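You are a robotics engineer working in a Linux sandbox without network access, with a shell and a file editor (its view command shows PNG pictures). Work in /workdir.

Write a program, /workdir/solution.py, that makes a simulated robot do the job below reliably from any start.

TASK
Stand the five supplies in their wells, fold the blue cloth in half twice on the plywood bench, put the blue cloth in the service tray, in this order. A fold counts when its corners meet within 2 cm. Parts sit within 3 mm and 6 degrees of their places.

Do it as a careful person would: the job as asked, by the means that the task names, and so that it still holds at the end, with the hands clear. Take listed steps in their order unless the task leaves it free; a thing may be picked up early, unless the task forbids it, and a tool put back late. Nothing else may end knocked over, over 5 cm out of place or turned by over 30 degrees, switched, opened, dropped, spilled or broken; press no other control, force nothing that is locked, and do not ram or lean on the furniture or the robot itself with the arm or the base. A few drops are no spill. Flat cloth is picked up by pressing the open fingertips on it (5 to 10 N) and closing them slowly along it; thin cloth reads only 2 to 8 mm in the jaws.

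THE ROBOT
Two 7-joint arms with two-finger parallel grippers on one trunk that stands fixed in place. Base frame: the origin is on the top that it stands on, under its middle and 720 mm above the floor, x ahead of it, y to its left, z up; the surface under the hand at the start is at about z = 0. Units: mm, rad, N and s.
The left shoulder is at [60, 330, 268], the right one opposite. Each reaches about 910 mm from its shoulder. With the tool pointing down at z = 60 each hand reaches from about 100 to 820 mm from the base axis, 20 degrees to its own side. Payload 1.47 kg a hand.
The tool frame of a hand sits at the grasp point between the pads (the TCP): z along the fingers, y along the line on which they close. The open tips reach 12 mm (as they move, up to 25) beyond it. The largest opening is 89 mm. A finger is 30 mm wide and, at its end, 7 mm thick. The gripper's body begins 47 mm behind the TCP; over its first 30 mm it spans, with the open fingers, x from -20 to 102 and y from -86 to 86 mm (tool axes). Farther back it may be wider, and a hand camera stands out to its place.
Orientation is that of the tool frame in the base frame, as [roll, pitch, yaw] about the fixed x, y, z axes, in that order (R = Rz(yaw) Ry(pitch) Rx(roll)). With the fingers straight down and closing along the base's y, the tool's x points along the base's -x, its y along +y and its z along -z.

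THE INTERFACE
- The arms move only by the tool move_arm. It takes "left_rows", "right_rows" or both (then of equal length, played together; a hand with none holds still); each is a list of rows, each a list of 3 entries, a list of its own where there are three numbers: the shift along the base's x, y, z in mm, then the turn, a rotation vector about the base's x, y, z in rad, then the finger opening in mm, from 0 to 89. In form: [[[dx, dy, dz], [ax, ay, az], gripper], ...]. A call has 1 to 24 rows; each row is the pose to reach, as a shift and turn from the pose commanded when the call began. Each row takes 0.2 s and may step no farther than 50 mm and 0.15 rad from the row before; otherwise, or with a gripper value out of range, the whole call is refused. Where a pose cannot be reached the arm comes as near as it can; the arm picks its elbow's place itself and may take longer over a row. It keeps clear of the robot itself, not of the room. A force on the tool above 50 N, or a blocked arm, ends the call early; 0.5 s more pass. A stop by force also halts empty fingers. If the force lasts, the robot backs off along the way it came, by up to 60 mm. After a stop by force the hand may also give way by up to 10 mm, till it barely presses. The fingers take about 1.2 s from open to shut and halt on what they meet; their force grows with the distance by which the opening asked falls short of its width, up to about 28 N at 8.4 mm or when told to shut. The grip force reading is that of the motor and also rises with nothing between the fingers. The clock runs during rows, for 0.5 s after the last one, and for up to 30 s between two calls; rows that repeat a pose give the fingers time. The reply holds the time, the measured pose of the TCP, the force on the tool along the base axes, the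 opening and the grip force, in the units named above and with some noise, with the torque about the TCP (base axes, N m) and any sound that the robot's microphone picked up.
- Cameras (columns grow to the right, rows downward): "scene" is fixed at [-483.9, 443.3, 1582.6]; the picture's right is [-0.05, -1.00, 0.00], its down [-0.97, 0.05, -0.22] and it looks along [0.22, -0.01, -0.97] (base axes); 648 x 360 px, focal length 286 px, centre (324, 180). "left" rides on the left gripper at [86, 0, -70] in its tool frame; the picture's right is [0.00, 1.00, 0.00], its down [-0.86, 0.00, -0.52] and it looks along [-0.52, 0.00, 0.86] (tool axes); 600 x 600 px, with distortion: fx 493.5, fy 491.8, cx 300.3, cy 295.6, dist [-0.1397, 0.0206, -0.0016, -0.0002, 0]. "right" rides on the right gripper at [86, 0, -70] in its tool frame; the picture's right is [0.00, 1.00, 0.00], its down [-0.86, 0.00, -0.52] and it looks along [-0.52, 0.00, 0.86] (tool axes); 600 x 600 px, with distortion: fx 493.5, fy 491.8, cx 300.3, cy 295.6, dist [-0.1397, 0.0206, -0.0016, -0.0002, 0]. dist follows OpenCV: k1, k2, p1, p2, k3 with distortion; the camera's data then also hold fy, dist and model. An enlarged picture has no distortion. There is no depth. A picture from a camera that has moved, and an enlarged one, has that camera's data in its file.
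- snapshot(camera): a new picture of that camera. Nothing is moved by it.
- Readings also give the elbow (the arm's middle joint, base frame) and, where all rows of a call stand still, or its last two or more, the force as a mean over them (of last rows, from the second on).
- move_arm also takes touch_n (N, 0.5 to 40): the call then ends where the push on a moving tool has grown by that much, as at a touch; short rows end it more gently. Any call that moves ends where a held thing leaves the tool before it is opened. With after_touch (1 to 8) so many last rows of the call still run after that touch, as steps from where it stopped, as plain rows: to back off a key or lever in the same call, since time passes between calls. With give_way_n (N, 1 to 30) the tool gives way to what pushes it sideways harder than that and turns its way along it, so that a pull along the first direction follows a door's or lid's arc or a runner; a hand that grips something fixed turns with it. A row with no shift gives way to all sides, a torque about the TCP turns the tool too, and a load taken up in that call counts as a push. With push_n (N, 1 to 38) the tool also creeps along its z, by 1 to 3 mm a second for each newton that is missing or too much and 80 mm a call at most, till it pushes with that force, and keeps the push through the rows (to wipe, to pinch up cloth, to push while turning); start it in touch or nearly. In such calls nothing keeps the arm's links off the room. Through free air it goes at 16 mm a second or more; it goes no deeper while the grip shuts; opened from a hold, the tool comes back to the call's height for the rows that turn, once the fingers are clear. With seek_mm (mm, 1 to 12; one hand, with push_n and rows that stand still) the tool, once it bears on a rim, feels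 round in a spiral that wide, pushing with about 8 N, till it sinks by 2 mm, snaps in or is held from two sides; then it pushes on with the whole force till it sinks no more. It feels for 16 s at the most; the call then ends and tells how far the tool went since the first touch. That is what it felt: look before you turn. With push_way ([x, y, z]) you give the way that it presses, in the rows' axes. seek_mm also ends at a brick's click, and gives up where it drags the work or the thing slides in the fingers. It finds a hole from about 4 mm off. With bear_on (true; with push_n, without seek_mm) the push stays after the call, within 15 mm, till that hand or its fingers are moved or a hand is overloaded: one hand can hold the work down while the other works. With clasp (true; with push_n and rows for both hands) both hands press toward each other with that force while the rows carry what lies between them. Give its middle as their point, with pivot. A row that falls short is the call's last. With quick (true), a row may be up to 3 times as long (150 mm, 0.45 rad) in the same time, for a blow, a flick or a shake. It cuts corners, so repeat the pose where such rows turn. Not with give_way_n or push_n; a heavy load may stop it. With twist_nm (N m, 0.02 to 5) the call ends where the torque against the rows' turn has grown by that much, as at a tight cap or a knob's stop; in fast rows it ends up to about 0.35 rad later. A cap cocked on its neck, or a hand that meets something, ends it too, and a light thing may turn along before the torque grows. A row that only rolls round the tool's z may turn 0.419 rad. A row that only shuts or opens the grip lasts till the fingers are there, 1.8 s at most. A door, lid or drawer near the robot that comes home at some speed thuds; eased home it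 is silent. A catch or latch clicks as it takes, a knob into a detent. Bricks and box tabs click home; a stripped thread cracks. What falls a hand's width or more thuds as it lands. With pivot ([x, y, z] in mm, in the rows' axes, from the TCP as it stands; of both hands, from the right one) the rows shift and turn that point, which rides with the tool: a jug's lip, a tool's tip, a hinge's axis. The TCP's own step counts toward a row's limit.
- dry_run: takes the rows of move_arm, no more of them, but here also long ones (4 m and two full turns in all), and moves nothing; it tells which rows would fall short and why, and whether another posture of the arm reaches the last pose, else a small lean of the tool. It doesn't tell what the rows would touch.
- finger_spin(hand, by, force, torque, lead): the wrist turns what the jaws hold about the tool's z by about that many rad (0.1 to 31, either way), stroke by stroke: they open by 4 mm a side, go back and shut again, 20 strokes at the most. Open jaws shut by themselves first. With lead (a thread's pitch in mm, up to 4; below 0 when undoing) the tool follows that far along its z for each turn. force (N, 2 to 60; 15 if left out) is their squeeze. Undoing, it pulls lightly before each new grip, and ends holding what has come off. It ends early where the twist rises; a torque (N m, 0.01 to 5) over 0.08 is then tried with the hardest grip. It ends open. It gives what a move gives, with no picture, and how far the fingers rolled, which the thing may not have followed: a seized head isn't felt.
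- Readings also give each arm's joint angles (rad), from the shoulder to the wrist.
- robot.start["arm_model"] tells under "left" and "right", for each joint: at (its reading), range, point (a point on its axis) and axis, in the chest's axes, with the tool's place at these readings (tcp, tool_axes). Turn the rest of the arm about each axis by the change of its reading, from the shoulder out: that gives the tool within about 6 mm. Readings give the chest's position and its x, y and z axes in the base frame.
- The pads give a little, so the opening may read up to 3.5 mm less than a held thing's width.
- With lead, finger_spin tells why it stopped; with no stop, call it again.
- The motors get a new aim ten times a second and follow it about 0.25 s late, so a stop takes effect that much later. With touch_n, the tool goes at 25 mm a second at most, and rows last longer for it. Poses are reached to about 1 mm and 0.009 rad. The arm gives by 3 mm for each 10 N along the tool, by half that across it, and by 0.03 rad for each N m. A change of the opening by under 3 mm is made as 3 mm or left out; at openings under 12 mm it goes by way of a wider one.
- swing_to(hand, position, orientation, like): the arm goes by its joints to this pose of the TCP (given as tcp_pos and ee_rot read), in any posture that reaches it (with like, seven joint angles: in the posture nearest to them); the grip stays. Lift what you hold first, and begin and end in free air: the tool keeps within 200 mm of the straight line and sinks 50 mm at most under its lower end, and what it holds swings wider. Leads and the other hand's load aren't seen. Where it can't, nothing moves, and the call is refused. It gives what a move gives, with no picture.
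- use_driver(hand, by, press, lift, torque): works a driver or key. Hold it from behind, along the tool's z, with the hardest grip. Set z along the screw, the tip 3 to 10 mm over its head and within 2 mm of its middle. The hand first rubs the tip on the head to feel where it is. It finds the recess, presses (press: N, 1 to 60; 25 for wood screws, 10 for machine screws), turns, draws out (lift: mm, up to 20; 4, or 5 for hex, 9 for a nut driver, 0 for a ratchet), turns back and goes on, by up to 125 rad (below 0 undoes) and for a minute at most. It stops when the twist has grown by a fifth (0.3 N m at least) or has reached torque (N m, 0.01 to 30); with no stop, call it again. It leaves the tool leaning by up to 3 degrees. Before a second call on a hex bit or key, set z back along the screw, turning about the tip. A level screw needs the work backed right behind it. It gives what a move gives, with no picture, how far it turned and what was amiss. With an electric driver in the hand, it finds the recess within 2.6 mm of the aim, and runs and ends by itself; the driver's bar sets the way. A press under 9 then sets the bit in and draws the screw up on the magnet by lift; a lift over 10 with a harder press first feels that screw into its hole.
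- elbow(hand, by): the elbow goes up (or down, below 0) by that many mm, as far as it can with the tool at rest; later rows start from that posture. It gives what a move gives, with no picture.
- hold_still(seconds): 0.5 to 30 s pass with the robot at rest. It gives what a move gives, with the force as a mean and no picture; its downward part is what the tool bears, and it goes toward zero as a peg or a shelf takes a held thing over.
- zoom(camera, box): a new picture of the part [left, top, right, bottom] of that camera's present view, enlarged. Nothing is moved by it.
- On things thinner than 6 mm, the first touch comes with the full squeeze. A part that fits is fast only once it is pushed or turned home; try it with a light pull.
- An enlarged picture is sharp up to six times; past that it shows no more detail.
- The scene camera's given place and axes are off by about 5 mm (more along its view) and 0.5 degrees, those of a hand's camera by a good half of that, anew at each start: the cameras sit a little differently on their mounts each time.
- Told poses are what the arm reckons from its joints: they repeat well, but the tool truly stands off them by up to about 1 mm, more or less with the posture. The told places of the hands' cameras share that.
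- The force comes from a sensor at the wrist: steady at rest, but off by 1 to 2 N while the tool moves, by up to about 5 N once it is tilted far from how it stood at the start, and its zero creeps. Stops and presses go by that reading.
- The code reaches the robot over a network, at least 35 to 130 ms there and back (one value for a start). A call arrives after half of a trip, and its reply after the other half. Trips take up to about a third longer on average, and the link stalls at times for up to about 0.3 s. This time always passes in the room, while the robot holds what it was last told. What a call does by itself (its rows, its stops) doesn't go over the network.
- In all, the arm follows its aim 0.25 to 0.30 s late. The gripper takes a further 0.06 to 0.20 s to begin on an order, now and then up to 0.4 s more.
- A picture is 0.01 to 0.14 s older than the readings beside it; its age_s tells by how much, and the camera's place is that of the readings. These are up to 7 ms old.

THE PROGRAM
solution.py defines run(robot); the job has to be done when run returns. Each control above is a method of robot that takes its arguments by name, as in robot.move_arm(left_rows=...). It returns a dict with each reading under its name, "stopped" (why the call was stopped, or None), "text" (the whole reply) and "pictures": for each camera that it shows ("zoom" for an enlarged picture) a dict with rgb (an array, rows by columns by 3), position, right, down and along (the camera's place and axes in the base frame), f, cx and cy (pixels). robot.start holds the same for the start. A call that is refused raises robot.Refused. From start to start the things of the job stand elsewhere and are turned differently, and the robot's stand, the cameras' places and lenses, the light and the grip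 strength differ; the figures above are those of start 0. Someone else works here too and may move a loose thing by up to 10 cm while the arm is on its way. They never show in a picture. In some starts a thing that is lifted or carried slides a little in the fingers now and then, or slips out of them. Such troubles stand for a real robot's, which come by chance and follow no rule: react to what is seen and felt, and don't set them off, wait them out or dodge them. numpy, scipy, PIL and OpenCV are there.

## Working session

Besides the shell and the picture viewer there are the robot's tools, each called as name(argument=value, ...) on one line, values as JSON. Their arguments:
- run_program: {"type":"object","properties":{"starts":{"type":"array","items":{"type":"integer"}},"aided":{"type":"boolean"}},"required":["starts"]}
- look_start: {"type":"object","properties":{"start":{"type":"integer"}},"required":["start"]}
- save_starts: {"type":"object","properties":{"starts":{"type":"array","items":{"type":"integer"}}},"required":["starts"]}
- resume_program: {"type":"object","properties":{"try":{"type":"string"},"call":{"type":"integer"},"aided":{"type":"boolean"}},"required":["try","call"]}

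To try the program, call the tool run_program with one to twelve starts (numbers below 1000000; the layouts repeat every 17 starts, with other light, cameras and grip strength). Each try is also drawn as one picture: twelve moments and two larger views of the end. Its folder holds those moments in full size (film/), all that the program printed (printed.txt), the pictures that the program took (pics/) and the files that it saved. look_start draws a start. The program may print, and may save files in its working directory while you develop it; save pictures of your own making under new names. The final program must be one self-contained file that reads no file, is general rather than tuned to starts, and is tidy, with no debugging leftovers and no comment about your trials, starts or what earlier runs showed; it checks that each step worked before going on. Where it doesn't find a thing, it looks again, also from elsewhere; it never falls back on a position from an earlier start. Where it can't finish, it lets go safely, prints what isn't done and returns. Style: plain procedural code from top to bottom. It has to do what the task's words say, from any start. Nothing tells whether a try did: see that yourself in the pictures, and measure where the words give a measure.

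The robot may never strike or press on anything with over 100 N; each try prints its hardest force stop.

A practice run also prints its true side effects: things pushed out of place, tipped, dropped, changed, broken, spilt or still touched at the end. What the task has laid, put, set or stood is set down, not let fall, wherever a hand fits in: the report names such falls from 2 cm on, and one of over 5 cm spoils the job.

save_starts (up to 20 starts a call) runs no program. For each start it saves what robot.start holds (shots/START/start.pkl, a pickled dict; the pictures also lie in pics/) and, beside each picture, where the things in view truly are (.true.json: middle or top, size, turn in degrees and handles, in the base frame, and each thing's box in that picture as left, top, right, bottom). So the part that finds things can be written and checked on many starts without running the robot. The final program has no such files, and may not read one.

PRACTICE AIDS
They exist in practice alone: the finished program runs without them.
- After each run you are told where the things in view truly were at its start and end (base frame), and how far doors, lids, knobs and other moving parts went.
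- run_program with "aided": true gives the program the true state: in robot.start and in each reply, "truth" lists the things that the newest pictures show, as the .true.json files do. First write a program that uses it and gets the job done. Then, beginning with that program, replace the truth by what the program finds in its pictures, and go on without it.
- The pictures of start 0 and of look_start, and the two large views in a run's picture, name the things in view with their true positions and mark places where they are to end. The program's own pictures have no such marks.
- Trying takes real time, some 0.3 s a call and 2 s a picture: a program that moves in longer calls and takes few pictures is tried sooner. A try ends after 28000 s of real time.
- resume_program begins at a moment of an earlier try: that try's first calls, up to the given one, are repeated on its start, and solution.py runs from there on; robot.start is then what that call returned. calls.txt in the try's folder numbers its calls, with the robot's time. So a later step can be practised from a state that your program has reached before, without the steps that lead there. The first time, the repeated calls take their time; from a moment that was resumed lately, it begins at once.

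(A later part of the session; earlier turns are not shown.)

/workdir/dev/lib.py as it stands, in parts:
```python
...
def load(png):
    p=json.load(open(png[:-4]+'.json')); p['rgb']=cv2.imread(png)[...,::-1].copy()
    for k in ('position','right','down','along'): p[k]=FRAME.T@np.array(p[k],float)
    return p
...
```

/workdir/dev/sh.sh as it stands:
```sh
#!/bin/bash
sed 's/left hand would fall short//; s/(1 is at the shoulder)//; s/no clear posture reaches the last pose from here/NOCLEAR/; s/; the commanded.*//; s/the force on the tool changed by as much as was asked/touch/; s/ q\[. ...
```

```bash
cd /workdir && grep -E "CLOTH|note|>>" runs/070_start5/log.txt; ls runs/070_start5; cat dev/last.sh dev/k.py; dev/last.sh 1 "K*.jpg" 4 420 >/dev/null
```

```text
   CLOTH flat 144 [[852, 333, 6], [540, 313, 24], [515, 10, 1], [830, 81, 3]] [314, 305, 323, 253, 467, 373] 0.86 24.0
   note corners [[851.0, 330.0], [520.0, 343.0], [519.0, 6.0], [834.0, 99.0]]
   CLOTH before 147 [[852, 333, 6], [540, 313, 24], [515, 10, 1], [830, 81, 3]] [314, 305, 323, 253, 467, 373] 0.86 24.0
   CLOTH pressed 157 [[852, 333, 6], [518, 344, 2], [514, 11, 1], [830, 81, 3]] [334, 334, 324, 253, 467, 408] 0.87 19.0
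   CLOTH after 162 [[852, 333, 6], [525, 333, 24], [514, 11, 1], [830, 81, 3]] [327, 323, 324, 253, 467, 396] 0.87 24.0
   CLOTH pressed 183 [[852, 333, 6], [518, 346, 1], [514, 11, 1], [830, 81, 3]] [334, 335, 324, 253, 467, 409] 0.87 19.0
   CLOTH after 187 [[852, 333, 6], [525, 333, 23], [514, 11, 1], [830, 81, 3]] [327, 323, 324, 253, 467, 396] 0.87 23.0
   CLOTH pressed 198 [[852, 333, 6], [519, 346, 0], [514, 11, 1], [830, 81, 3]] [333, 336, 324, 253, 467, 409] 0.87 19.0
   CLOTH after 202 [[852, 333, 6], [525, 335, 23], [514, 11, 1], [830, 81, 3]] [328, 325, 324, 253, 467, 398] 0.87 23.0
K01_flat.pkl
K01_flat.png
K02_before.jpg
K02_before.pkl
K03_pressed.jpg
K03_pressed.pkl
K04_after.jpg
K04_after.pkl
K05_pressed.jpg
K05_pressed.pkl
K06_after.jpg
K06_after.pkl
K07_pressed.jpg
K07_pressed.pkl
K08_after.jpg
K08_after.pkl
calls.txt
film
film.png
log.txt
pics
printed.txt
solution.py
#!/bin/bash
# last.sh n pattern cols size : digest and pictures of the newest n runs
cd /workdir; fs=""
for r in $(ls runs | tail -$1); do echo "== $r"; cat runs/$r/log.txt runs/$r/printed.txt | dev/sh.sh 125 | grep -E "${SHOW:-CLOTH (ahead|placed|strip|square|tray|turned)|note bare|>>|rror}" | awk '{k=$1 $2 $3} k!=p {print} {p=k}'; RUN=$r python3 dev/k.py "$2" ${3:-5} ${4:-360}; cp /tmp/m.png /tmp/m_$r.png; fs="$fs /tmp/m_$r.png"; done
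python3 -c "
import cv2,sys,numpy as np
cv2.imwrite('/tmp/m.png',np.vstack([cv2.imread(f) for f in sys.argv[1:]]))" $fs
import pickle,cv2,numpy as np,glob,sys,os,re
run=os.environ.get('RUN') or sorted(os.listdir('runs'))[-1]
fs=[f for f in sorted(glob.glob(f'runs/{run}/K*.pkl')) if re.search(sys.argv[1],f)]
n=int(sys.argv[2]) if len(sys.argv)>2 else 3; sz=int(sys.argv[3]) if len(sys.argv)>3 else 600
ims=[]
for f in fs:
    im=cv2.resize(np.ascontiguousarray(pickle.load(open(f,'rb'))['picture']['rgb'][...,::-1]),(sz,sz),interpolation=cv2.INTER_AREA)
    cv2.putText(im,os.path.basename(f)[:-4],(4,14),0,0.5,(0,255,255),1); ims.append(im)
while len(ims)%n: ims.append(ims[0]*0)
cv2.imwrite('/tmp/m.png',np.vstack([np.hstack(ims[i:i+n]) for i in range(0,len(ims),n)]))Traceback (most recent call last):
  File "/workdir/dev/k.py", line 10, in <module>
    cv2.imwrite('/tmp/m.png',np.vstack([np.hstack(ims[i:i+n]) for i in range(0,len(ims),n)]))
                             ~~~~~~~~~^^^^^^^^^^^^^^^^^^^^^^^^^^^^^^^^^^^^^^^^^^^^^^^^^^^^^^
    return _nx.concatenate(arrs, 0, dtype=dtype, casting=casting)
           ~~~~~~~~~~~~~~~^^^^^^^^^^^^^^^^^^^^^^^^^^^^^^^^^^^^^^^
ValueError: need at least one array to concatenate
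```

```bash
cd /workdir && dev/last.sh 1 "K0" 4 450 >/dev/null
```

```text
(no output)
```

View /tmp/m.png

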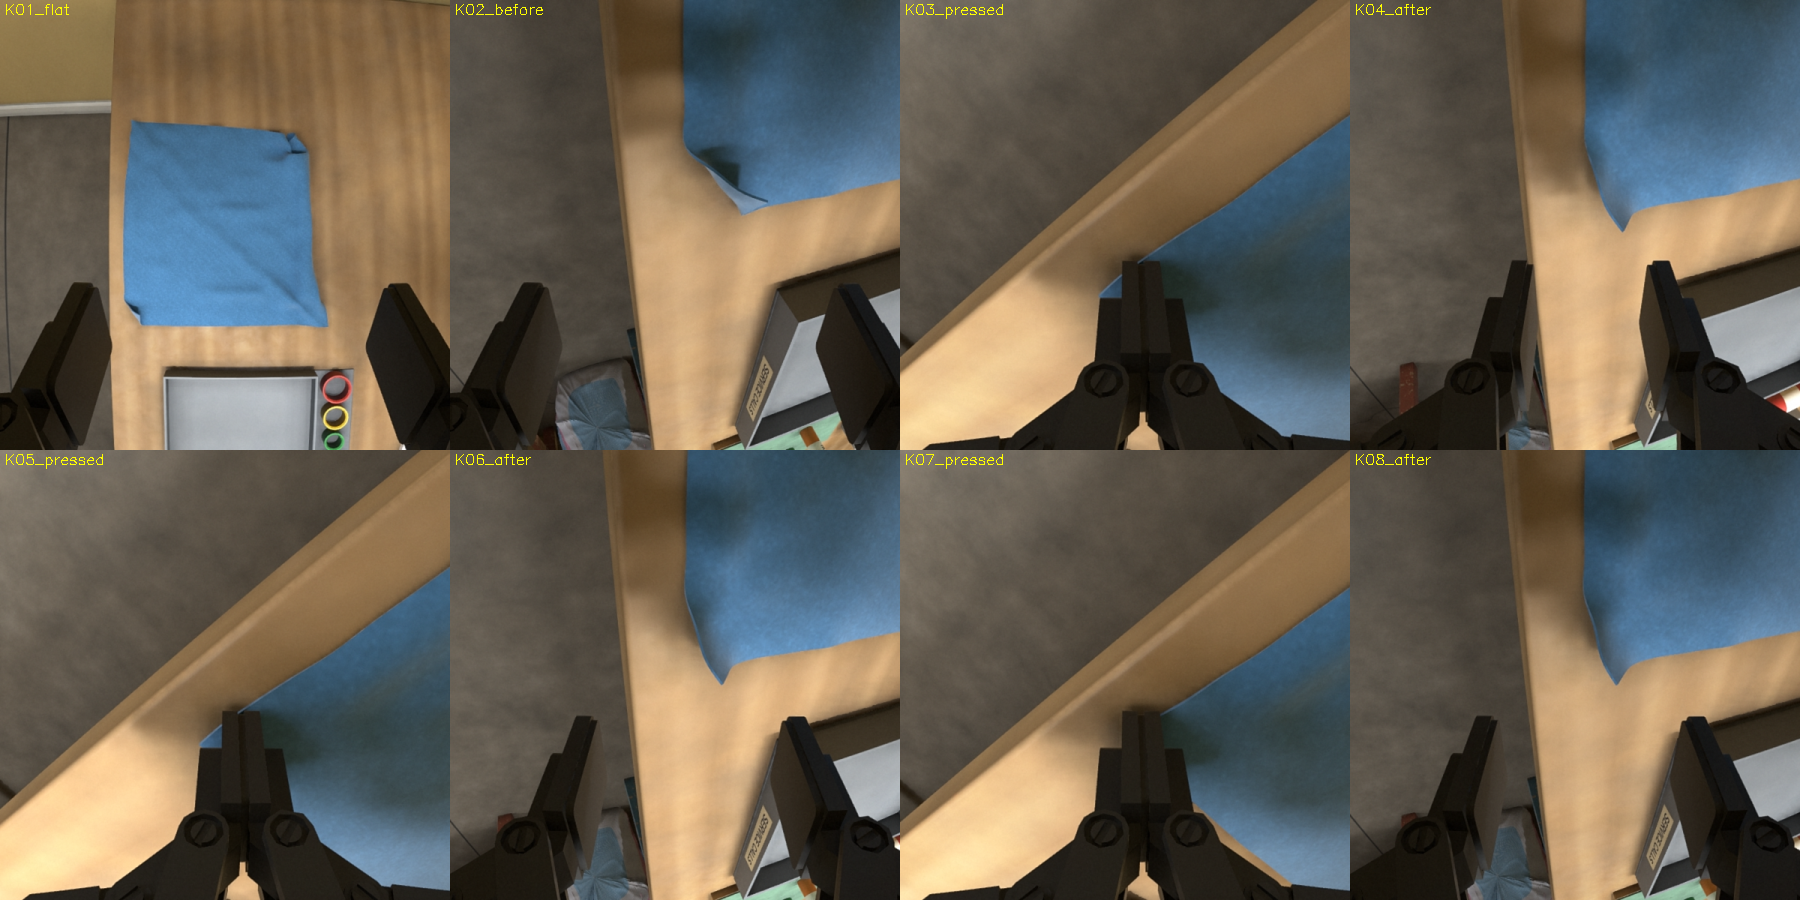

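```bash
cd /workdir && for r in runs/038_*; do echo "== $r $(cat $r/printed.txt | tr '\n' ' ' | cut -c1-100)"; grep -E "CLOTH (heap|trail|wide|spread)|pinched" $r/log.txt | cut -c1-150; done
```

```text
== runs/038_start0 variant True flat 129 
   CLOTH heap 25 [[949, 13, 4], [880, 90, 2], [744, 71, 1], [861, -45, 5]] [103, 138, 165, 105, 213, 136] 0.24 63.0
   pinched {'right': 2.7}
   CLOTH trail 53 [[622, 30, 63], [544, 296, 2], [609, 388, -56], [609, 288, 1]] [284, 127, 115, 266, 378, 65] 0.34 80.0
   CLOTH trail 55 [[631, -19, 47], [556, 254, 2], [623, 391, -2], [620, 245, 1]] [287, 152, 146, 269, 413, 64] 0.36 67.0
   CLOTH trail 57 [[639, -65, 44], [561, 205, 2], [627, 344, 1], [625, 198, 1]] [284, 154, 146, 267, 412, 64] 0.37 67.0
   pinched {'left': 1.9}
   CLOTH wide 93 [[965, 204, 10], [673, 81, 7], [560, 328, 2], [669, 65, 1]] [317, 272, 285, 328, 424, 17] 0.5 26.0
   pinched {'right': 1.9}
   CLOTH wide 122 [[890, 332, 3], [553, 334, 2], [596, 46, 2], [880, 7, 6]] [337, 291, 286, 325, 410, 462] 0.93 29.0
   CLOTH spread 129 [[890, 332, 3], [553, 334, 2], [564, 8, 1], [880, 7, 6]] [337, 326, 316, 325, 460, 462] 0.95 13.0
   pinched {'left': 2.7, 'right': 2.3}
   pinched {'left': 1.9, 'right': 2.3}
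   pinched {'left': 2.7, 'right': 3.4}
   pinched {'left': 2.7, 'right': 4.2}
   pinched {'right': 3.0}
== runs/038_start1 variant False late 
   CLOTH heap 25 [[799, -47, 8], [750, 34, 1], [628, 24, 1], [712, -118, 9]] [95, 122, 165, 113, 185, 157] 0.22 60.0
   pinched {'right': 2.0}
   CLOTH trail 50 [[559, 349, 1], [535, 400, -58], [559, 277, 1], [594, 41, 65]] [81, 138, 247, 317, 72, 384] 0.38 69.0
   CLOTH trail 52 [[565, 305, 1], [539, 397, -8], [564, 233, 1], [602, -7, 47]] [97, 166, 248, 317, 71, 413] 0.41 55.0
   CLOTH trail 54 [[571, 258, 1], [545, 346, 16], [569, 186, 1], [610, -54, 45]] [93, 162, 248, 318, 72, 407] 0.41 56.0
   pinched {'left': 2.4}
   CLOTH wide 86 [[722, 240, 1], [482, 76, 1], [733, 202, 1], [869, -60, 3]] [290, 280, 296, 334, 39, 410] 0.5 29.0
   pinched {'right': 2.0}
   CLOTH wide 114 [[761, 48, 1], [482, 40, 1], [468, 294, 8], [749, 312, 1]] [279, 254, 281, 264, 382, 381] 0.71 29.0
   pinched {'right': 2.4}
   CLOTH wide 145 [[759, 37, 33], [482, 41, 1], [466, 296, 7], [688, 309, 2]] [279, 256, 222, 283, 393, 338] 0.65 33.0
   pinched {'right': 2.4}
   CLOTH wide 177 [[751, 41, 11], [488, 47, 1], [455, 294, 6], [734, 318, 1]] [263, 250, 280, 278, 389, 366] 0.68 30.0
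   CLOTH spread 185 [[754, 46, 14], [477, 45, 2], [453, 288, 6], [732, 320, 1]] [277, 245, 281, 276, 387, 375] 0.7 28.0
   pinched {'right': 2.4}
== runs/038_start15 variant False late 
   CLOTH heap 23 [[810, 63, 10], [738, 139, 1], [630, 145, 1], [747, -7, 2]] [104, 108, 192, 94, 198, 146] 0.2 67.0
   pinched {'right': 3.4}
   CLOTH trail 52 [[590, 93, 74], [540, 337, 3], [540, 446, -54], [581, 332, 1]] [259, 123, 133, 250, 379, 42] 0.33 76.0
   CLOTH trail 54 [[600, 48, 55], [552, 293, 3], [552, 441, -2], [594, 287, 1]] [255, 149, 160, 245, 400, 43] 0.35 61.0
   CLOTH trail 56 [[608, 0, 53], [558, 243, 3], [556, 391, 1], [600, 238, 1]] [253, 149, 159, 243, 398, 42] 0.35 63.0
   pinched {'left': 2.3}
   CLOTH wide 97 [[921, -26, 7], [790, 268, 6], [528, 143, 2], [791, 278, 1]] [322, 291, 296, 331, 429, 11] 0.45 35.0
   pinched {'right': 1.5}
   pinched {'right': 1.9}
   CLOTH wide 145 [[817, 399, 2], [828, 112, 14], [528, 93, 3], [538, 373, 11]] [287, 301, 280, 281, 421, 390] 0.8 25.0
   pinched {'right': 2.3}
   CLOTH wide 174 [[824, 397, 2], [558, 346, 1], [529, 93, 2], [792, 71, 1]] [271, 254, 264, 328, 423, 361] 0.72 25.0
   pinched {'right': 1.9}
== runs/038_start2 variant True late 
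   CLOTH heap 25 [[824, 34, 3], [764, 85, 1], [642, 72, 2], [752, -64, 1]] [79, 122, 175, 122, 186, 150] 0.19 68.0
   pinched {'right': 3.2}
   CLOTH trail 54 [[582, 28, 59], [557, 192, 1], [609, 378, 5], [559, 272, 1]] [176, 193, 117, 252, 356, 80] 0.43 91.0
   CLOTH trail 56 [[592, -21, 43], [565, 153, 1], [612, 341, 5], [566, 233, 1]] [181, 193, 117, 259, 364, 80] 0.43 78.0
   pinched {'left': 2.3}
   CLOTH wide 86 [[877, 226, 10], [715, 159, 1], [508, 346, 1], [652, 119, 1]] [176, 278, 269, 249, 387, 75] 0.47 41.0
   pinched {'right': 2.1}
   CLOTH wide 118 [[888, 281, 3], [576, 327, 17], [529, 42, 0], [817, 37, 1]] [316, 289, 289, 255, 431, 378] 0.89 29.0
   pinched {'right': 2.3}
   CLOTH wide 146 [[887, 281, 4], [576, 328, 17], [530, 42, 0], [832, 33, 2]] [316, 290, 302, 254, 429, 391] 0.86 27.0
   pinched {'right': 3.2}
   CLOTH wide 172 [[892, 278, 4], [580, 328, 17], [529, 40, 0], [834, 45, 1]] [316, 293, 305, 240, 434, 381] 0.85 29.0
   CLOTH spread 181 [[892, 278, 4], [580, 328, 17], [519, 23, 1], [834, 45, 1]] [316, 312, 315, 240, 452, 381] 0.87 29.0
   pinched {'right': 3.7}
== runs/038_start3 variant True flat 189 
   CLOTH heap 23 [[922, 6, 17], [927, 97, 17], [773, 135, 2], [756, 4, 1]] [91, 160, 133, 167, 198, 196] 0.21 71.0
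   pinched {'right': 2.8}
   CLOTH trail 48 [[629, 31, 63], [613, 190, 3], [614, 385, 12], [643, 221, 1]] [171, 195, 168, 200, 358, 43] 0.34 89.0
   CLOTH trail 50 [[637, -16, 46], [619, 149, 2], [618, 344, 12], [648, 180, 1]] [172, 195, 167, 202, 362, 43] 0.35 74.0
   pinched {'left': 2.0}
   CLOTH wide 87 [[928, 209, 5], [771, 156, 3], [561, 344, 4], [684, 78, 4]] [165, 281, 293, 277, 391, 117] 0.45 34.0
   pinched {'right': 2.0}
   CLOTH wide 120 [[907, 339, 1], [581, 342, 20], [584, 45, 7], [882, 14, 10]] [327, 297, 300, 326, 436, 445] 0.94 31.0
   pinched {'right': 2.0}
   CLOTH wide 149 [[915, 338, 1], [585, 346, 17], [583, 45, 7], [885, 12, 7]] [331, 301, 303, 327, 443, 449] 0.93 30.0
   pinched {'right': 2.0}
   CLOTH wide 181 [[922, 314, 1], [597, 344, 17], [584, 45, 7], [890, 44, 1]] [327, 299, 306, 272, 432, 419] 0.85 30.0
   CLOTH spread 189 [[922, 314, 1], [597, 344, 17], [570, 44, 1], [890, 44, 1]] [327, 301, 320, 272, 444, 419] 0.87 18.0
   pinched {'left': 2.5, 'right': 2.8}
   pinched {'left': 2.8, 'right': 11.5}
   pinched {'right': 2.8}
== runs/038_start4 variant True flat 127 
   CLOTH heap 23 [[929, -24, 1], [931, 77, 1], [793, 107, 1], [858, -24, 6]] [101, 141, 147, 71, 189, 125] 0.21 64.0
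   pinched {'right': 3.1}
   CLOTH trail 48 [[632, 41, 58], [580, 221, 2], [561, 398, -22], [619, 262, 1]] [195, 180, 150, 228, 373, 57] 0.41 86.0
   CLOTH trail 50 [[641, -7, 40], [588, 177, 2], [564, 364, 1], [627, 218, 1]] [196, 188, 159, 229, 381, 57] 0.41 72.0
   CLOTH trail 52 [[648, -54, 38], [595, 128, 2], [570, 315, 1], [634, 170, 1]] [193, 189, 159, 227, 379, 57] 0.42 73.0
   pinched {'left': 2.3}
   CLOTH wide 84 [[938, 225, 6], [732, 97, 1], [554, 348, 0], [698, 100, 1]] [242, 307, 287, 270, 403, 34] 0.45 36.0
   pinched {'right': 2.1}
   CLOTH wide 118 [[948, 286, 5], [619, 348, 1], [581, 39, 1], [882, 57, 1]] [335, 311, 302, 239, 443, 393] 0.87 27.0
   CLOTH spread 127 [[948, 286, 5], [619, 348, 1], [561, 27, 1], [882, 57, 1]] [335, 326, 322, 239, 466, 393] 0.88 21.0
   pinched {'left': 2.3, 'right': 2.3}
   pinched {'left': 2.7, 'right': 2.1}
   pinched {'left': 3.1, 'right': 3.1}
   pinched {'left': 4.8, 'right': 3.6}
   pinched {'left': 3.1, 'right': 3.6}
   pinched {'right': 3.1}
== runs/038_start5 variant True late 
   CLOTH heap 24 [[873, 58, 10], [816, 120, 1], [661, 153, 2], [786, -29, 1]] [85, 158, 221, 123, 232, 152] 0.23 64.0
   pinched {'right': 3.2}
   CLOTH trail 52 [[585, 33, 56], [486, 279, 1], [483, 411, -29], [445, 251, 2]] [271, 136, 167, 265, 401, 50] 0.33 79.0
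   CLOTH trail 54 [[595, -16, 38], [489, 240, 1], [486, 384, 3], [448, 211, 2]] [279, 144, 177, 273, 416, 50] 0.33 66.0
   CLOTH trail 56 [[601, -64, 36], [493, 189, 1], [486, 334, 3], [453, 160, 2]] [277, 145, 177, 270, 415, 50] 0.33 69.0
   pinched {'left': 2.1}
   CLOTH wide 84 [[904, 215, 3], [622, 123, 2], [480, 356, 1], [629, 65, 1]] [296, 273, 327, 313, 446, 58] 0.44 30.0
   pinched {'right': 1.5}
   pinched {'right': 2.1}
   CLOTH wide 137 [[852, 333, 6], [540, 313, 24], [506, 27, 1], [830, 81, 3]] [314, 289, 328, 253, 462, 373] 0.85 24.0
   pinched {'right': 3.2}
   CLOTH wide 165 [[899, 262, 5], [588, 310, 25], [508, 28, 1], [832, 52, 3]] [315, 294, 325, 220, 456, 355] 0.82 27.0
   pinched {'right': 2.1}
== runs/038_start6 variant True late 
   CLOTH heap 24 [[890, -41, 1], [851, 66, 1], [735, 86, 1], [807, -63, 2]] [114, 118, 165, 86, 200, 137] 0.22 69.0
   pinched {'right': 3.5}
   CLOTH trail 48 [[624, 26, 63], [554, 257, 2], [571, 399, -25], [575, 230, 2]] [249, 145, 171, 218, 387, 34] 0.37 75.0
   CLOTH trail 50 [[634, -20, 45], [564, 215, 2], [580, 368, 4], [585, 187, 2]] [249, 154, 180, 217, 393, 34] 0.38 60.0
   CLOTH trail 52 [[642, -68, 43], [567, 168, 2], [581, 321, 4], [588, 141, 2]] [251, 153, 180, 219, 396, 34] 0.38 61.0
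   pinched {'left': 2.4}
   CLOTH wide 80 [[942, 215, 12], [653, 173, 1], [550, 349, 1], [687, 133, 1]] [292, 205, 256, 268, 414, 52] 0.4 36.0
   pinched {'right': 2.4}
   CLOTH wide 108 [[968, 248, 10], [806, 92, 3], [577, 34, 1], [873, 115, 1]] [225, 236, 307, 163, 446, 71] 0.42 28.0
   pinched {'right': 1.9}
   CLOTH wide 138 [[971, 223, 5], [659, 339, 14], [577, 34, 1], [873, 112, 1]] [333, 317, 306, 148, 437, 312] 0.79 23.0
   pinched {'right': 2.4}
   CLOTH wide 175 [[915, 222, 2], [685, 330, 15], [577, 34, 1], [866, 112, 1]] [254, 316, 300, 120, 387, 284] 0.68 27.0
   CLOTH spread 181 [[915, 222, 2], [685, 330, 15], [566, 32, 1], [866, 112, 1]] [254, 321, 310, 120, 397, 284] 0.69 27.0
   pinched {'right': 3.2}
== runs/038_start7 variant False late 
   CLOTH heap 24 [[854, 34, 9], [783, 73, 1], [629, 62, 1], [757, -37, 26]] [82, 154, 164, 122, 227, 116] 0.24 64.0
   pinched {'right': 2.4}
   CLOTH trail 48 [[589, 42, 56], [593, 324, 1], [491, 392, -64], [587, 269, 1]] [287, 138, 169, 234, 383, 55] 0.41 75.0
   CLOTH trail 50 [[597, -6, 39], [605, 281, 1], [506, 401, -4], [600, 226, 1]] [290, 156, 198, 235, 419, 55] 0.45 63.0
   CLOTH trail 52 [[604, -54, 36], [614, 233, 1], [513, 353, 3], [608, 178, 1]] [289, 157, 199, 235, 418, 55] 0.45 64.0
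   pinched {'left': 2.0}
   CLOTH wide 86 [[940, -42, 1], [790, 255, 3], [512, 100, 14], [788, 214, 1]] [333, 318, 299, 297, 451, 41] 0.55 20.0
   pinched {'right': 1.4}
   pinched {'right': 0.0}
   pinched {'right': 2.0}
   CLOTH wide 147 [[858, 279, 2], [825, 74, 5], [512, 49, 13], [528, 301, 1]] [208, 314, 252, 330, 415, 373] 0.74 18.0
   pinched {'right': 3.1}
   CLOTH wide 179 [[873, 271, 1], [815, 57, 15], [512, 52, 17], [542, 318, 1]] [222, 303, 268, 335, 423, 378] 0.76 26.0
   pinched {'right': 4.1}
   pinched {'right': 3.7}
   pinched {'right': 5.1}
   pinched {'right': 4.1}
== runs/038_start8 variant True flat 147 
   CLOTH heap 24 [[951, -21, 8], [889, 54, 1], [751, 42, 1], [870, -106, 1]] [98, 138, 190, 118, 210, 162] 0.2 61.0
   pinched {'right': 4.0}
   CLOTH trail 54 [[622, 41, 67], [496, 252, 1], [507, 405, -37], [503, 260, 3]] [255, 158, 150, 257, 396, 11] 0.31 80.0
   CLOTH trail 56 [[631, -6, 51], [499, 209, 1], [504, 381, 0], [506, 216, 3]] [258, 173, 165, 260, 411, 11] 0.32 67.0
   CLOTH trail 58 [[640, -54, 48], [504, 161, 1], [509, 334, 1], [512, 168, 3]] [259, 173, 165, 261, 412, 11] 0.32 68.0
   pinched {'left': 2.4}
   CLOTH wide 86 [[952, 207, 8], [665, 83, 1], [532, 354, 7], [660, 64, 3]] [313, 302, 317, 326, 445, 19] 0.45 37.0
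   pinched {'right': 1.6}
   pinched {'right': 1.2}
   pinched {'right': 2.0}
   CLOTH wide 139 [[906, 323, 1], [570, 334, 4], [554, 23, 4], [865, 8, 2]] [336, 311, 312, 318, 462, 440] 0.91 21.0
   CLOTH spread 147 [[906, 323, 1], [570, 334, 4], [554, 13, 3], [865, 8, 2]] [336, 321, 311, 318, 469, 440] 0.92 18.0
   pinched {'left': 1.6, 'right': 2.4}
   pinched {'left': 3.2, 'right': 3.6}
   pinched {'left': 3.6, 'right': 3.6}
   pinched {'left': 3.2, 'right': 3.6}
   pinched {'left': 3.6, 'right': 3.6}
   pinched {'right': 4.4}
```

```bash
cd /workdir && cat dev/mont.py; ls runs/038_start5 runs/038_start0
```

```text
import sys,glob
from PIL import Image,ImageDraw
def mont(files,out='/tmp/m.png',cols=3,sz=600):
    n=len(files); rows=(n+cols-1)//cols
    W=Image.new('RGB',(sz*min(cols,n),sz*rows))
    for i,f in enumerate(files):
        im=Image.open(f).convert('RGB'); s=sz/max(im.size); im=im.resize((int(im.width*s),int(im.height*s)),Image.LANCZOS)
        ImageDraw.Draw(im).text((3,3),'/'.join(f.split('/')[-3:]).replace('pics/','')[:40],fill=(255,255,0))
        W.paste(im,((i%cols)*sz,(i//cols)*sz))
    W.save(out)
if __name__=='__main__':
    mont(sys.argv[3:],cols=int(sys.argv[1]),sz=int(sys.argv[2]))
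runs/038_start0:
K01_cal.pkl
K02_cal.pkl
K03_cal.pkl
K04_cal.pkl
K05_heap.pkl
K05_heap.png
K06_trail.pkl
K06_trail.png
K07_trail.pkl
K07_trail.png
K08_trail.pkl
K08_trail.png
K09_wide.pkl
K09_wide.png
K10_wide.pkl
K10_wide.png
K11_spread.pkl
K11_spread.png
K12_strip.pkl
K12_strip.png
K13_square.pkl
K13_square.png
K14_tray.pkl
calls.txt
film
film.png
log.txt
pics
printed.txt
solution.py

runs/038_start5:
K01_cal.pkl
K02_cal.pkl
K03_cal.pkl
K04_cal.pkl
K05_heap.pkl
K05_heap.png
K06_trail.pkl
K06_trail.png
K07_trail.pkl
K07_trail.png
K08_trail.pkl
K08_trail.png
K09_wide.pkl
K09_wide.png
K10_wide.pkl
K10_wide.png
K11_wide.pkl
K11_wide.png
calls.txt
film
film.png
log.txt
pics
printed.txt
solution.py
```

```bash
cd /workdir && python3 - <<'E'
import pickle,cv2,glob,numpy as np
rows=[]
for s in (0,4,8,2,3,5,6):
    fs=sorted(glob.glob(f'runs/038_start{s}/K*.pkl'))
    heap=[f for f in fs if 'heap' in f][:1]; tr=[f for f in fs if 'trail' in f][-1:]; w=[f for f in fs if 'wide' in f][:2]
    ims=[]
    for f in heap+tr+w:
        im=np.ascontiguousarray(pickle.load(open(f,'rb'))['picture']['rgb'][...,::-1])
        if 'trail' not in f: im=im[110:480,110:480]
        im=cv2.resize(im,(285,285),interpolation=cv2.INTER_AREA); cv2.putText(im,f[9:-4],(4,14),0,0.45,(0,255,255),1); ims.append(im)
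    rows.append(np.vstack(ims))
cv2.imwrite('/tmp/m.png',np.hstack(rows))
E
```

```text
(no output)
```

View /tmp/m.png

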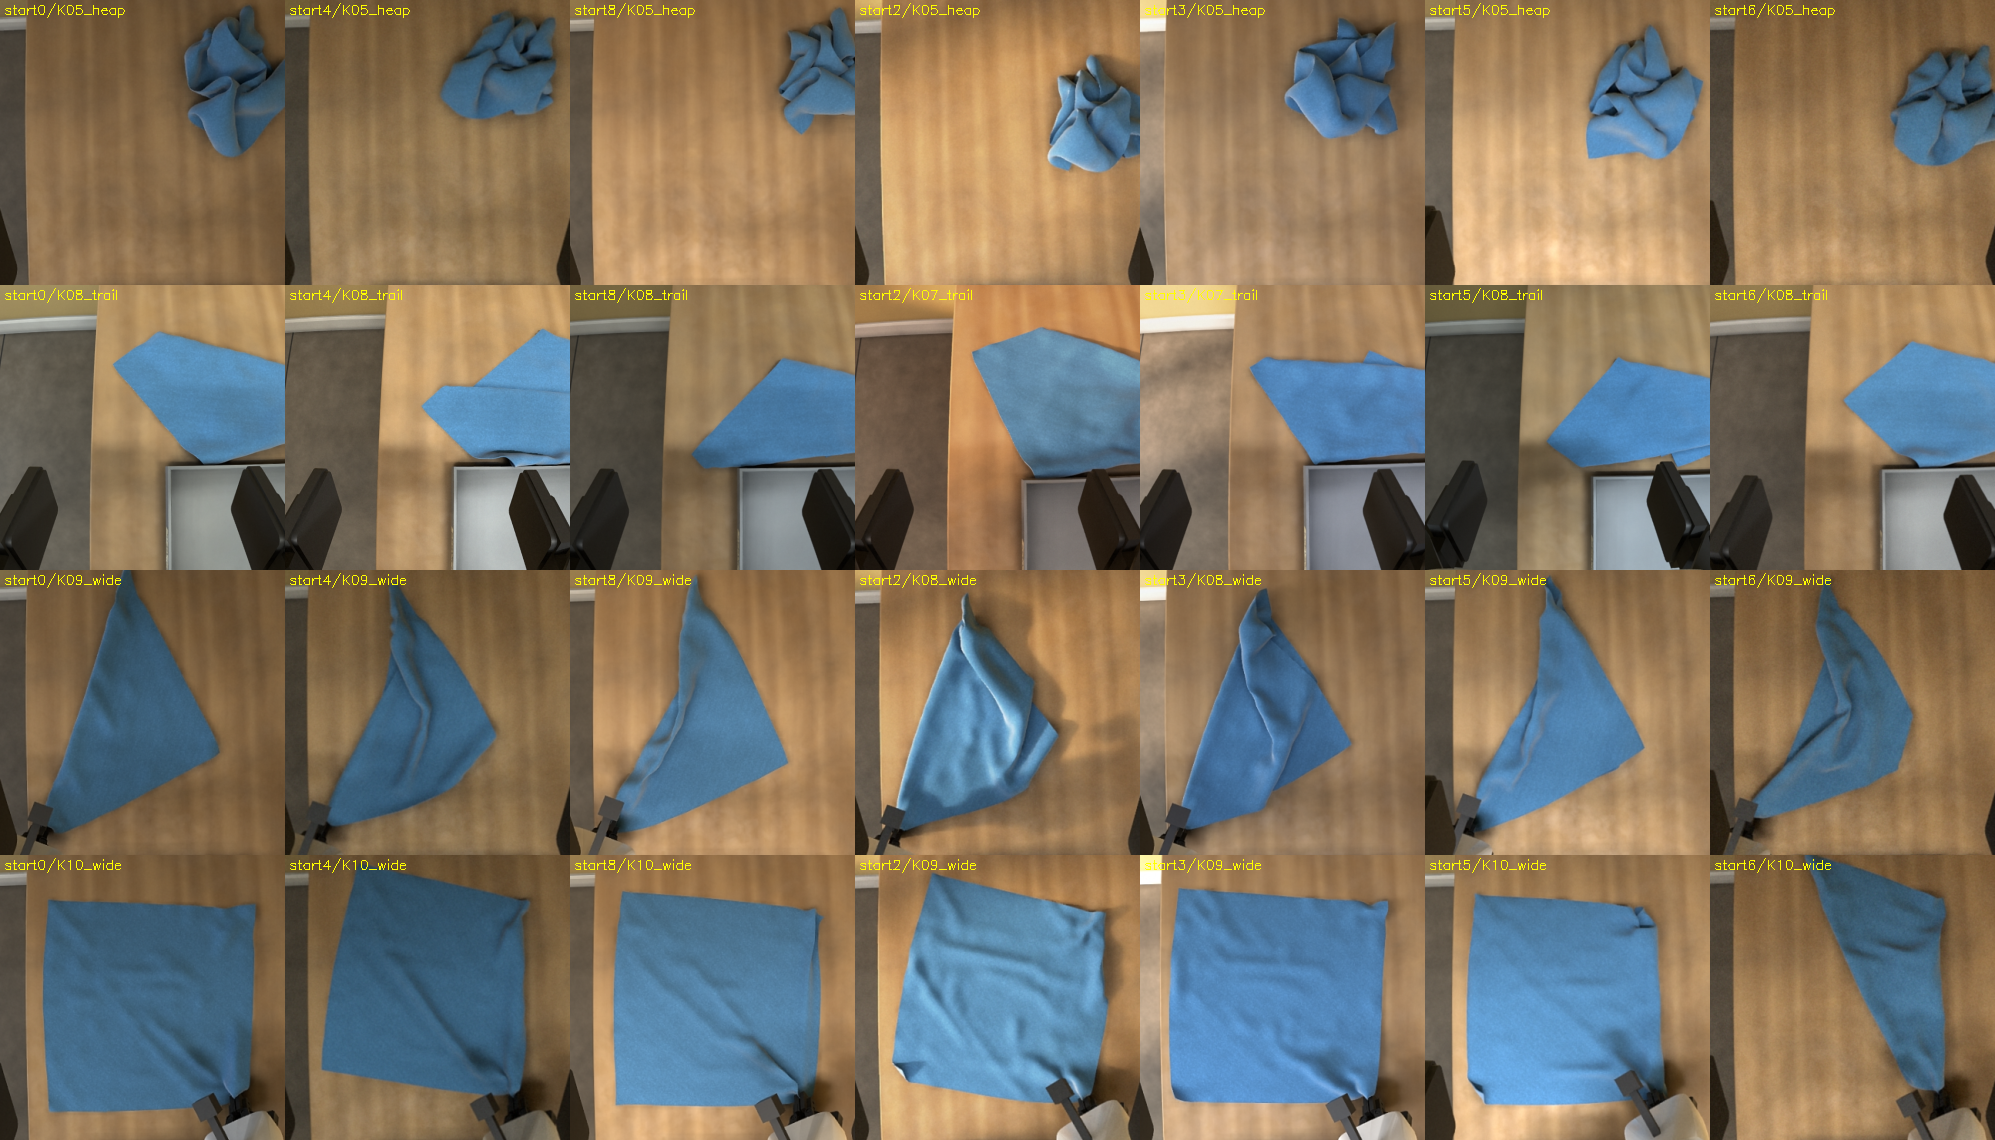

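```bash
cd /workdir && python3 - <<'E'
import pickle,cv2,glob,numpy as np
rows=[]
for s in (1,15,7):
    fs=sorted(glob.glob(f'runs/038_start{s}/K*.pkl'))
    heap=[f for f in fs if 'heap' in f][:1]; tr=[f for f in fs if 'trail' in f][-1:]; w=[f for f in fs if 'wide' in f][:3]
    ims=[]
    for f in heap+tr+w:
        im=np.ascontiguousarray(pickle.load(open(f,'rb'))['picture']['rgb'][...,::-1])
        if 'trail' not in f: im=im[100:500,100:500]
        im=cv2.resize(im,(380,380),interpolation=cv2.INTER_AREA); cv2.putText(im,f[9:-4],(4,14),0,0.45,(0,255,255),1); ims.append(im)
    rows.append(np.hstack(ims))
cv2.imwrite('/tmp/m.png',np.vstack(rows))
E
python3 - <<'E'
import pickle,glob
for s in (0,1,2,3,5,7,15):
    f=sorted(glob.glob(f'/workdir/runs/038_start{s}/K*heap.pkl'))[0]
    print([t for t in pickle.load(open(f,'rb'))['truth'] if t['name']=='blue cloth'])
E
```

```text
[{'name': 'blue cloth', 'centre': [616.0, -557.0, 20.0], 'corners': [[537.0, -467.0, 13.0], [538.0, -608.0, 9.0], [680.0, -662.0, 4.0], [697.0, -531.0, 16.0]], 'top_z': 63.0, 'own_corners': [[680.0, -662.0, 4.0], [686.0, -559.0, 2.0], [576.0, -476.0, 1.0], [577.0, -641.0, 5.0]], 'lies_open': 0.24}]
[{'name': 'blue cloth', 'centre': [483.0, -496.0, 21.0], 'corners': [[466.0, -388.0, 15.0], [377.0, -496.0, 11.0], [532.0, -598.0, 8.0], [561.0, -531.0, 5.0]], 'top_z': 60.0, 'own_corners': [[532.0, -598.0, 8.0], [554.0, -506.0, 1.0], [461.0, -427.0, 1.0], [420.0, -587.0, 9.0]], 'lies_open': 0.22}]
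[{'name': 'blue cloth', 'centre': [532.0, -486.0, 24.0], 'corners': [[435.0, -525.0, 1.0], [486.0, -577.0, 1.0], [619.0, -499.0, 2.0], [530.0, -392.0, 1.0]], 'top_z': 68.0, 'own_corners': [[607.0, -559.0, 3.0], [600.0, -480.0, 1.0], [505.0, -403.0, 2.0], [486.0, -577.0, 1.0]], 'lies_open': 0.19}]
[{'name': 'blue cloth', 'centre': [650.0, -525.0, 22.0], 'corners': [[682.0, -438.0, 1.0], [537.0, -532.0, 1.0], [656.0, -648.0, 17.0], [733.0, -510.0, 10.0]], 'top_z': 71.0, 'own_corners': [[656.0, -648.0, 17.0], [724.0, -587.0, 17.0], [642.0, -451.0, 2.0], [537.0, -532.0, 1.0]], 'lies_open': 0.21}]
[{'name': 'blue cloth', 'centre': [589.0, -484.0, 22.0], 'corners': [[505.0, -431.0, 20.0], [535.0, -576.0, 1.0], [658.0, -576.0, 10.0], [576.0, -359.0, 2.0]], 'top_z': 64.0, 'own_corners': [[658.0, -576.0, 10.0], [662.0, -492.0, 1.0], [576.0, -359.0, 2.0], [535.0, -576.0, 1.0]], 'lies_open': 0.23}]
[{'name': 'blue cloth', 'centre': [528.0, -497.0, 20.0], 'corners': [[450.0, -397.0, 21.0], [473.0, -567.0, 4.0], [628.0, -580.0, 9.0], [588.0, -455.0, 25.0]], 'top_z': 64.0, 'own_corners': [[628.0, -580.0, 9.0], [605.0, -502.0, 1.0], [489.0, -401.0, 1.0], [509.0, -562.0, 26.0]], 'lies_open': 0.24}]
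[{'name': 'blue cloth', 'centre': [558.0, -431.0, 22.0], 'corners': [[516.0, -349.0, 39.0], [523.0, -533.0, 2.0], [617.0, -528.0, 10.0], [588.0, -344.0, 14.0]], 'top_z': 67.0, 'own_corners': [[617.0, -528.0, 10.0], [620.0, -424.0, 1.0], [548.0, -343.0, 1.0], [523.0, -533.0, 2.0]], 'lies_open': 0.2}]
```

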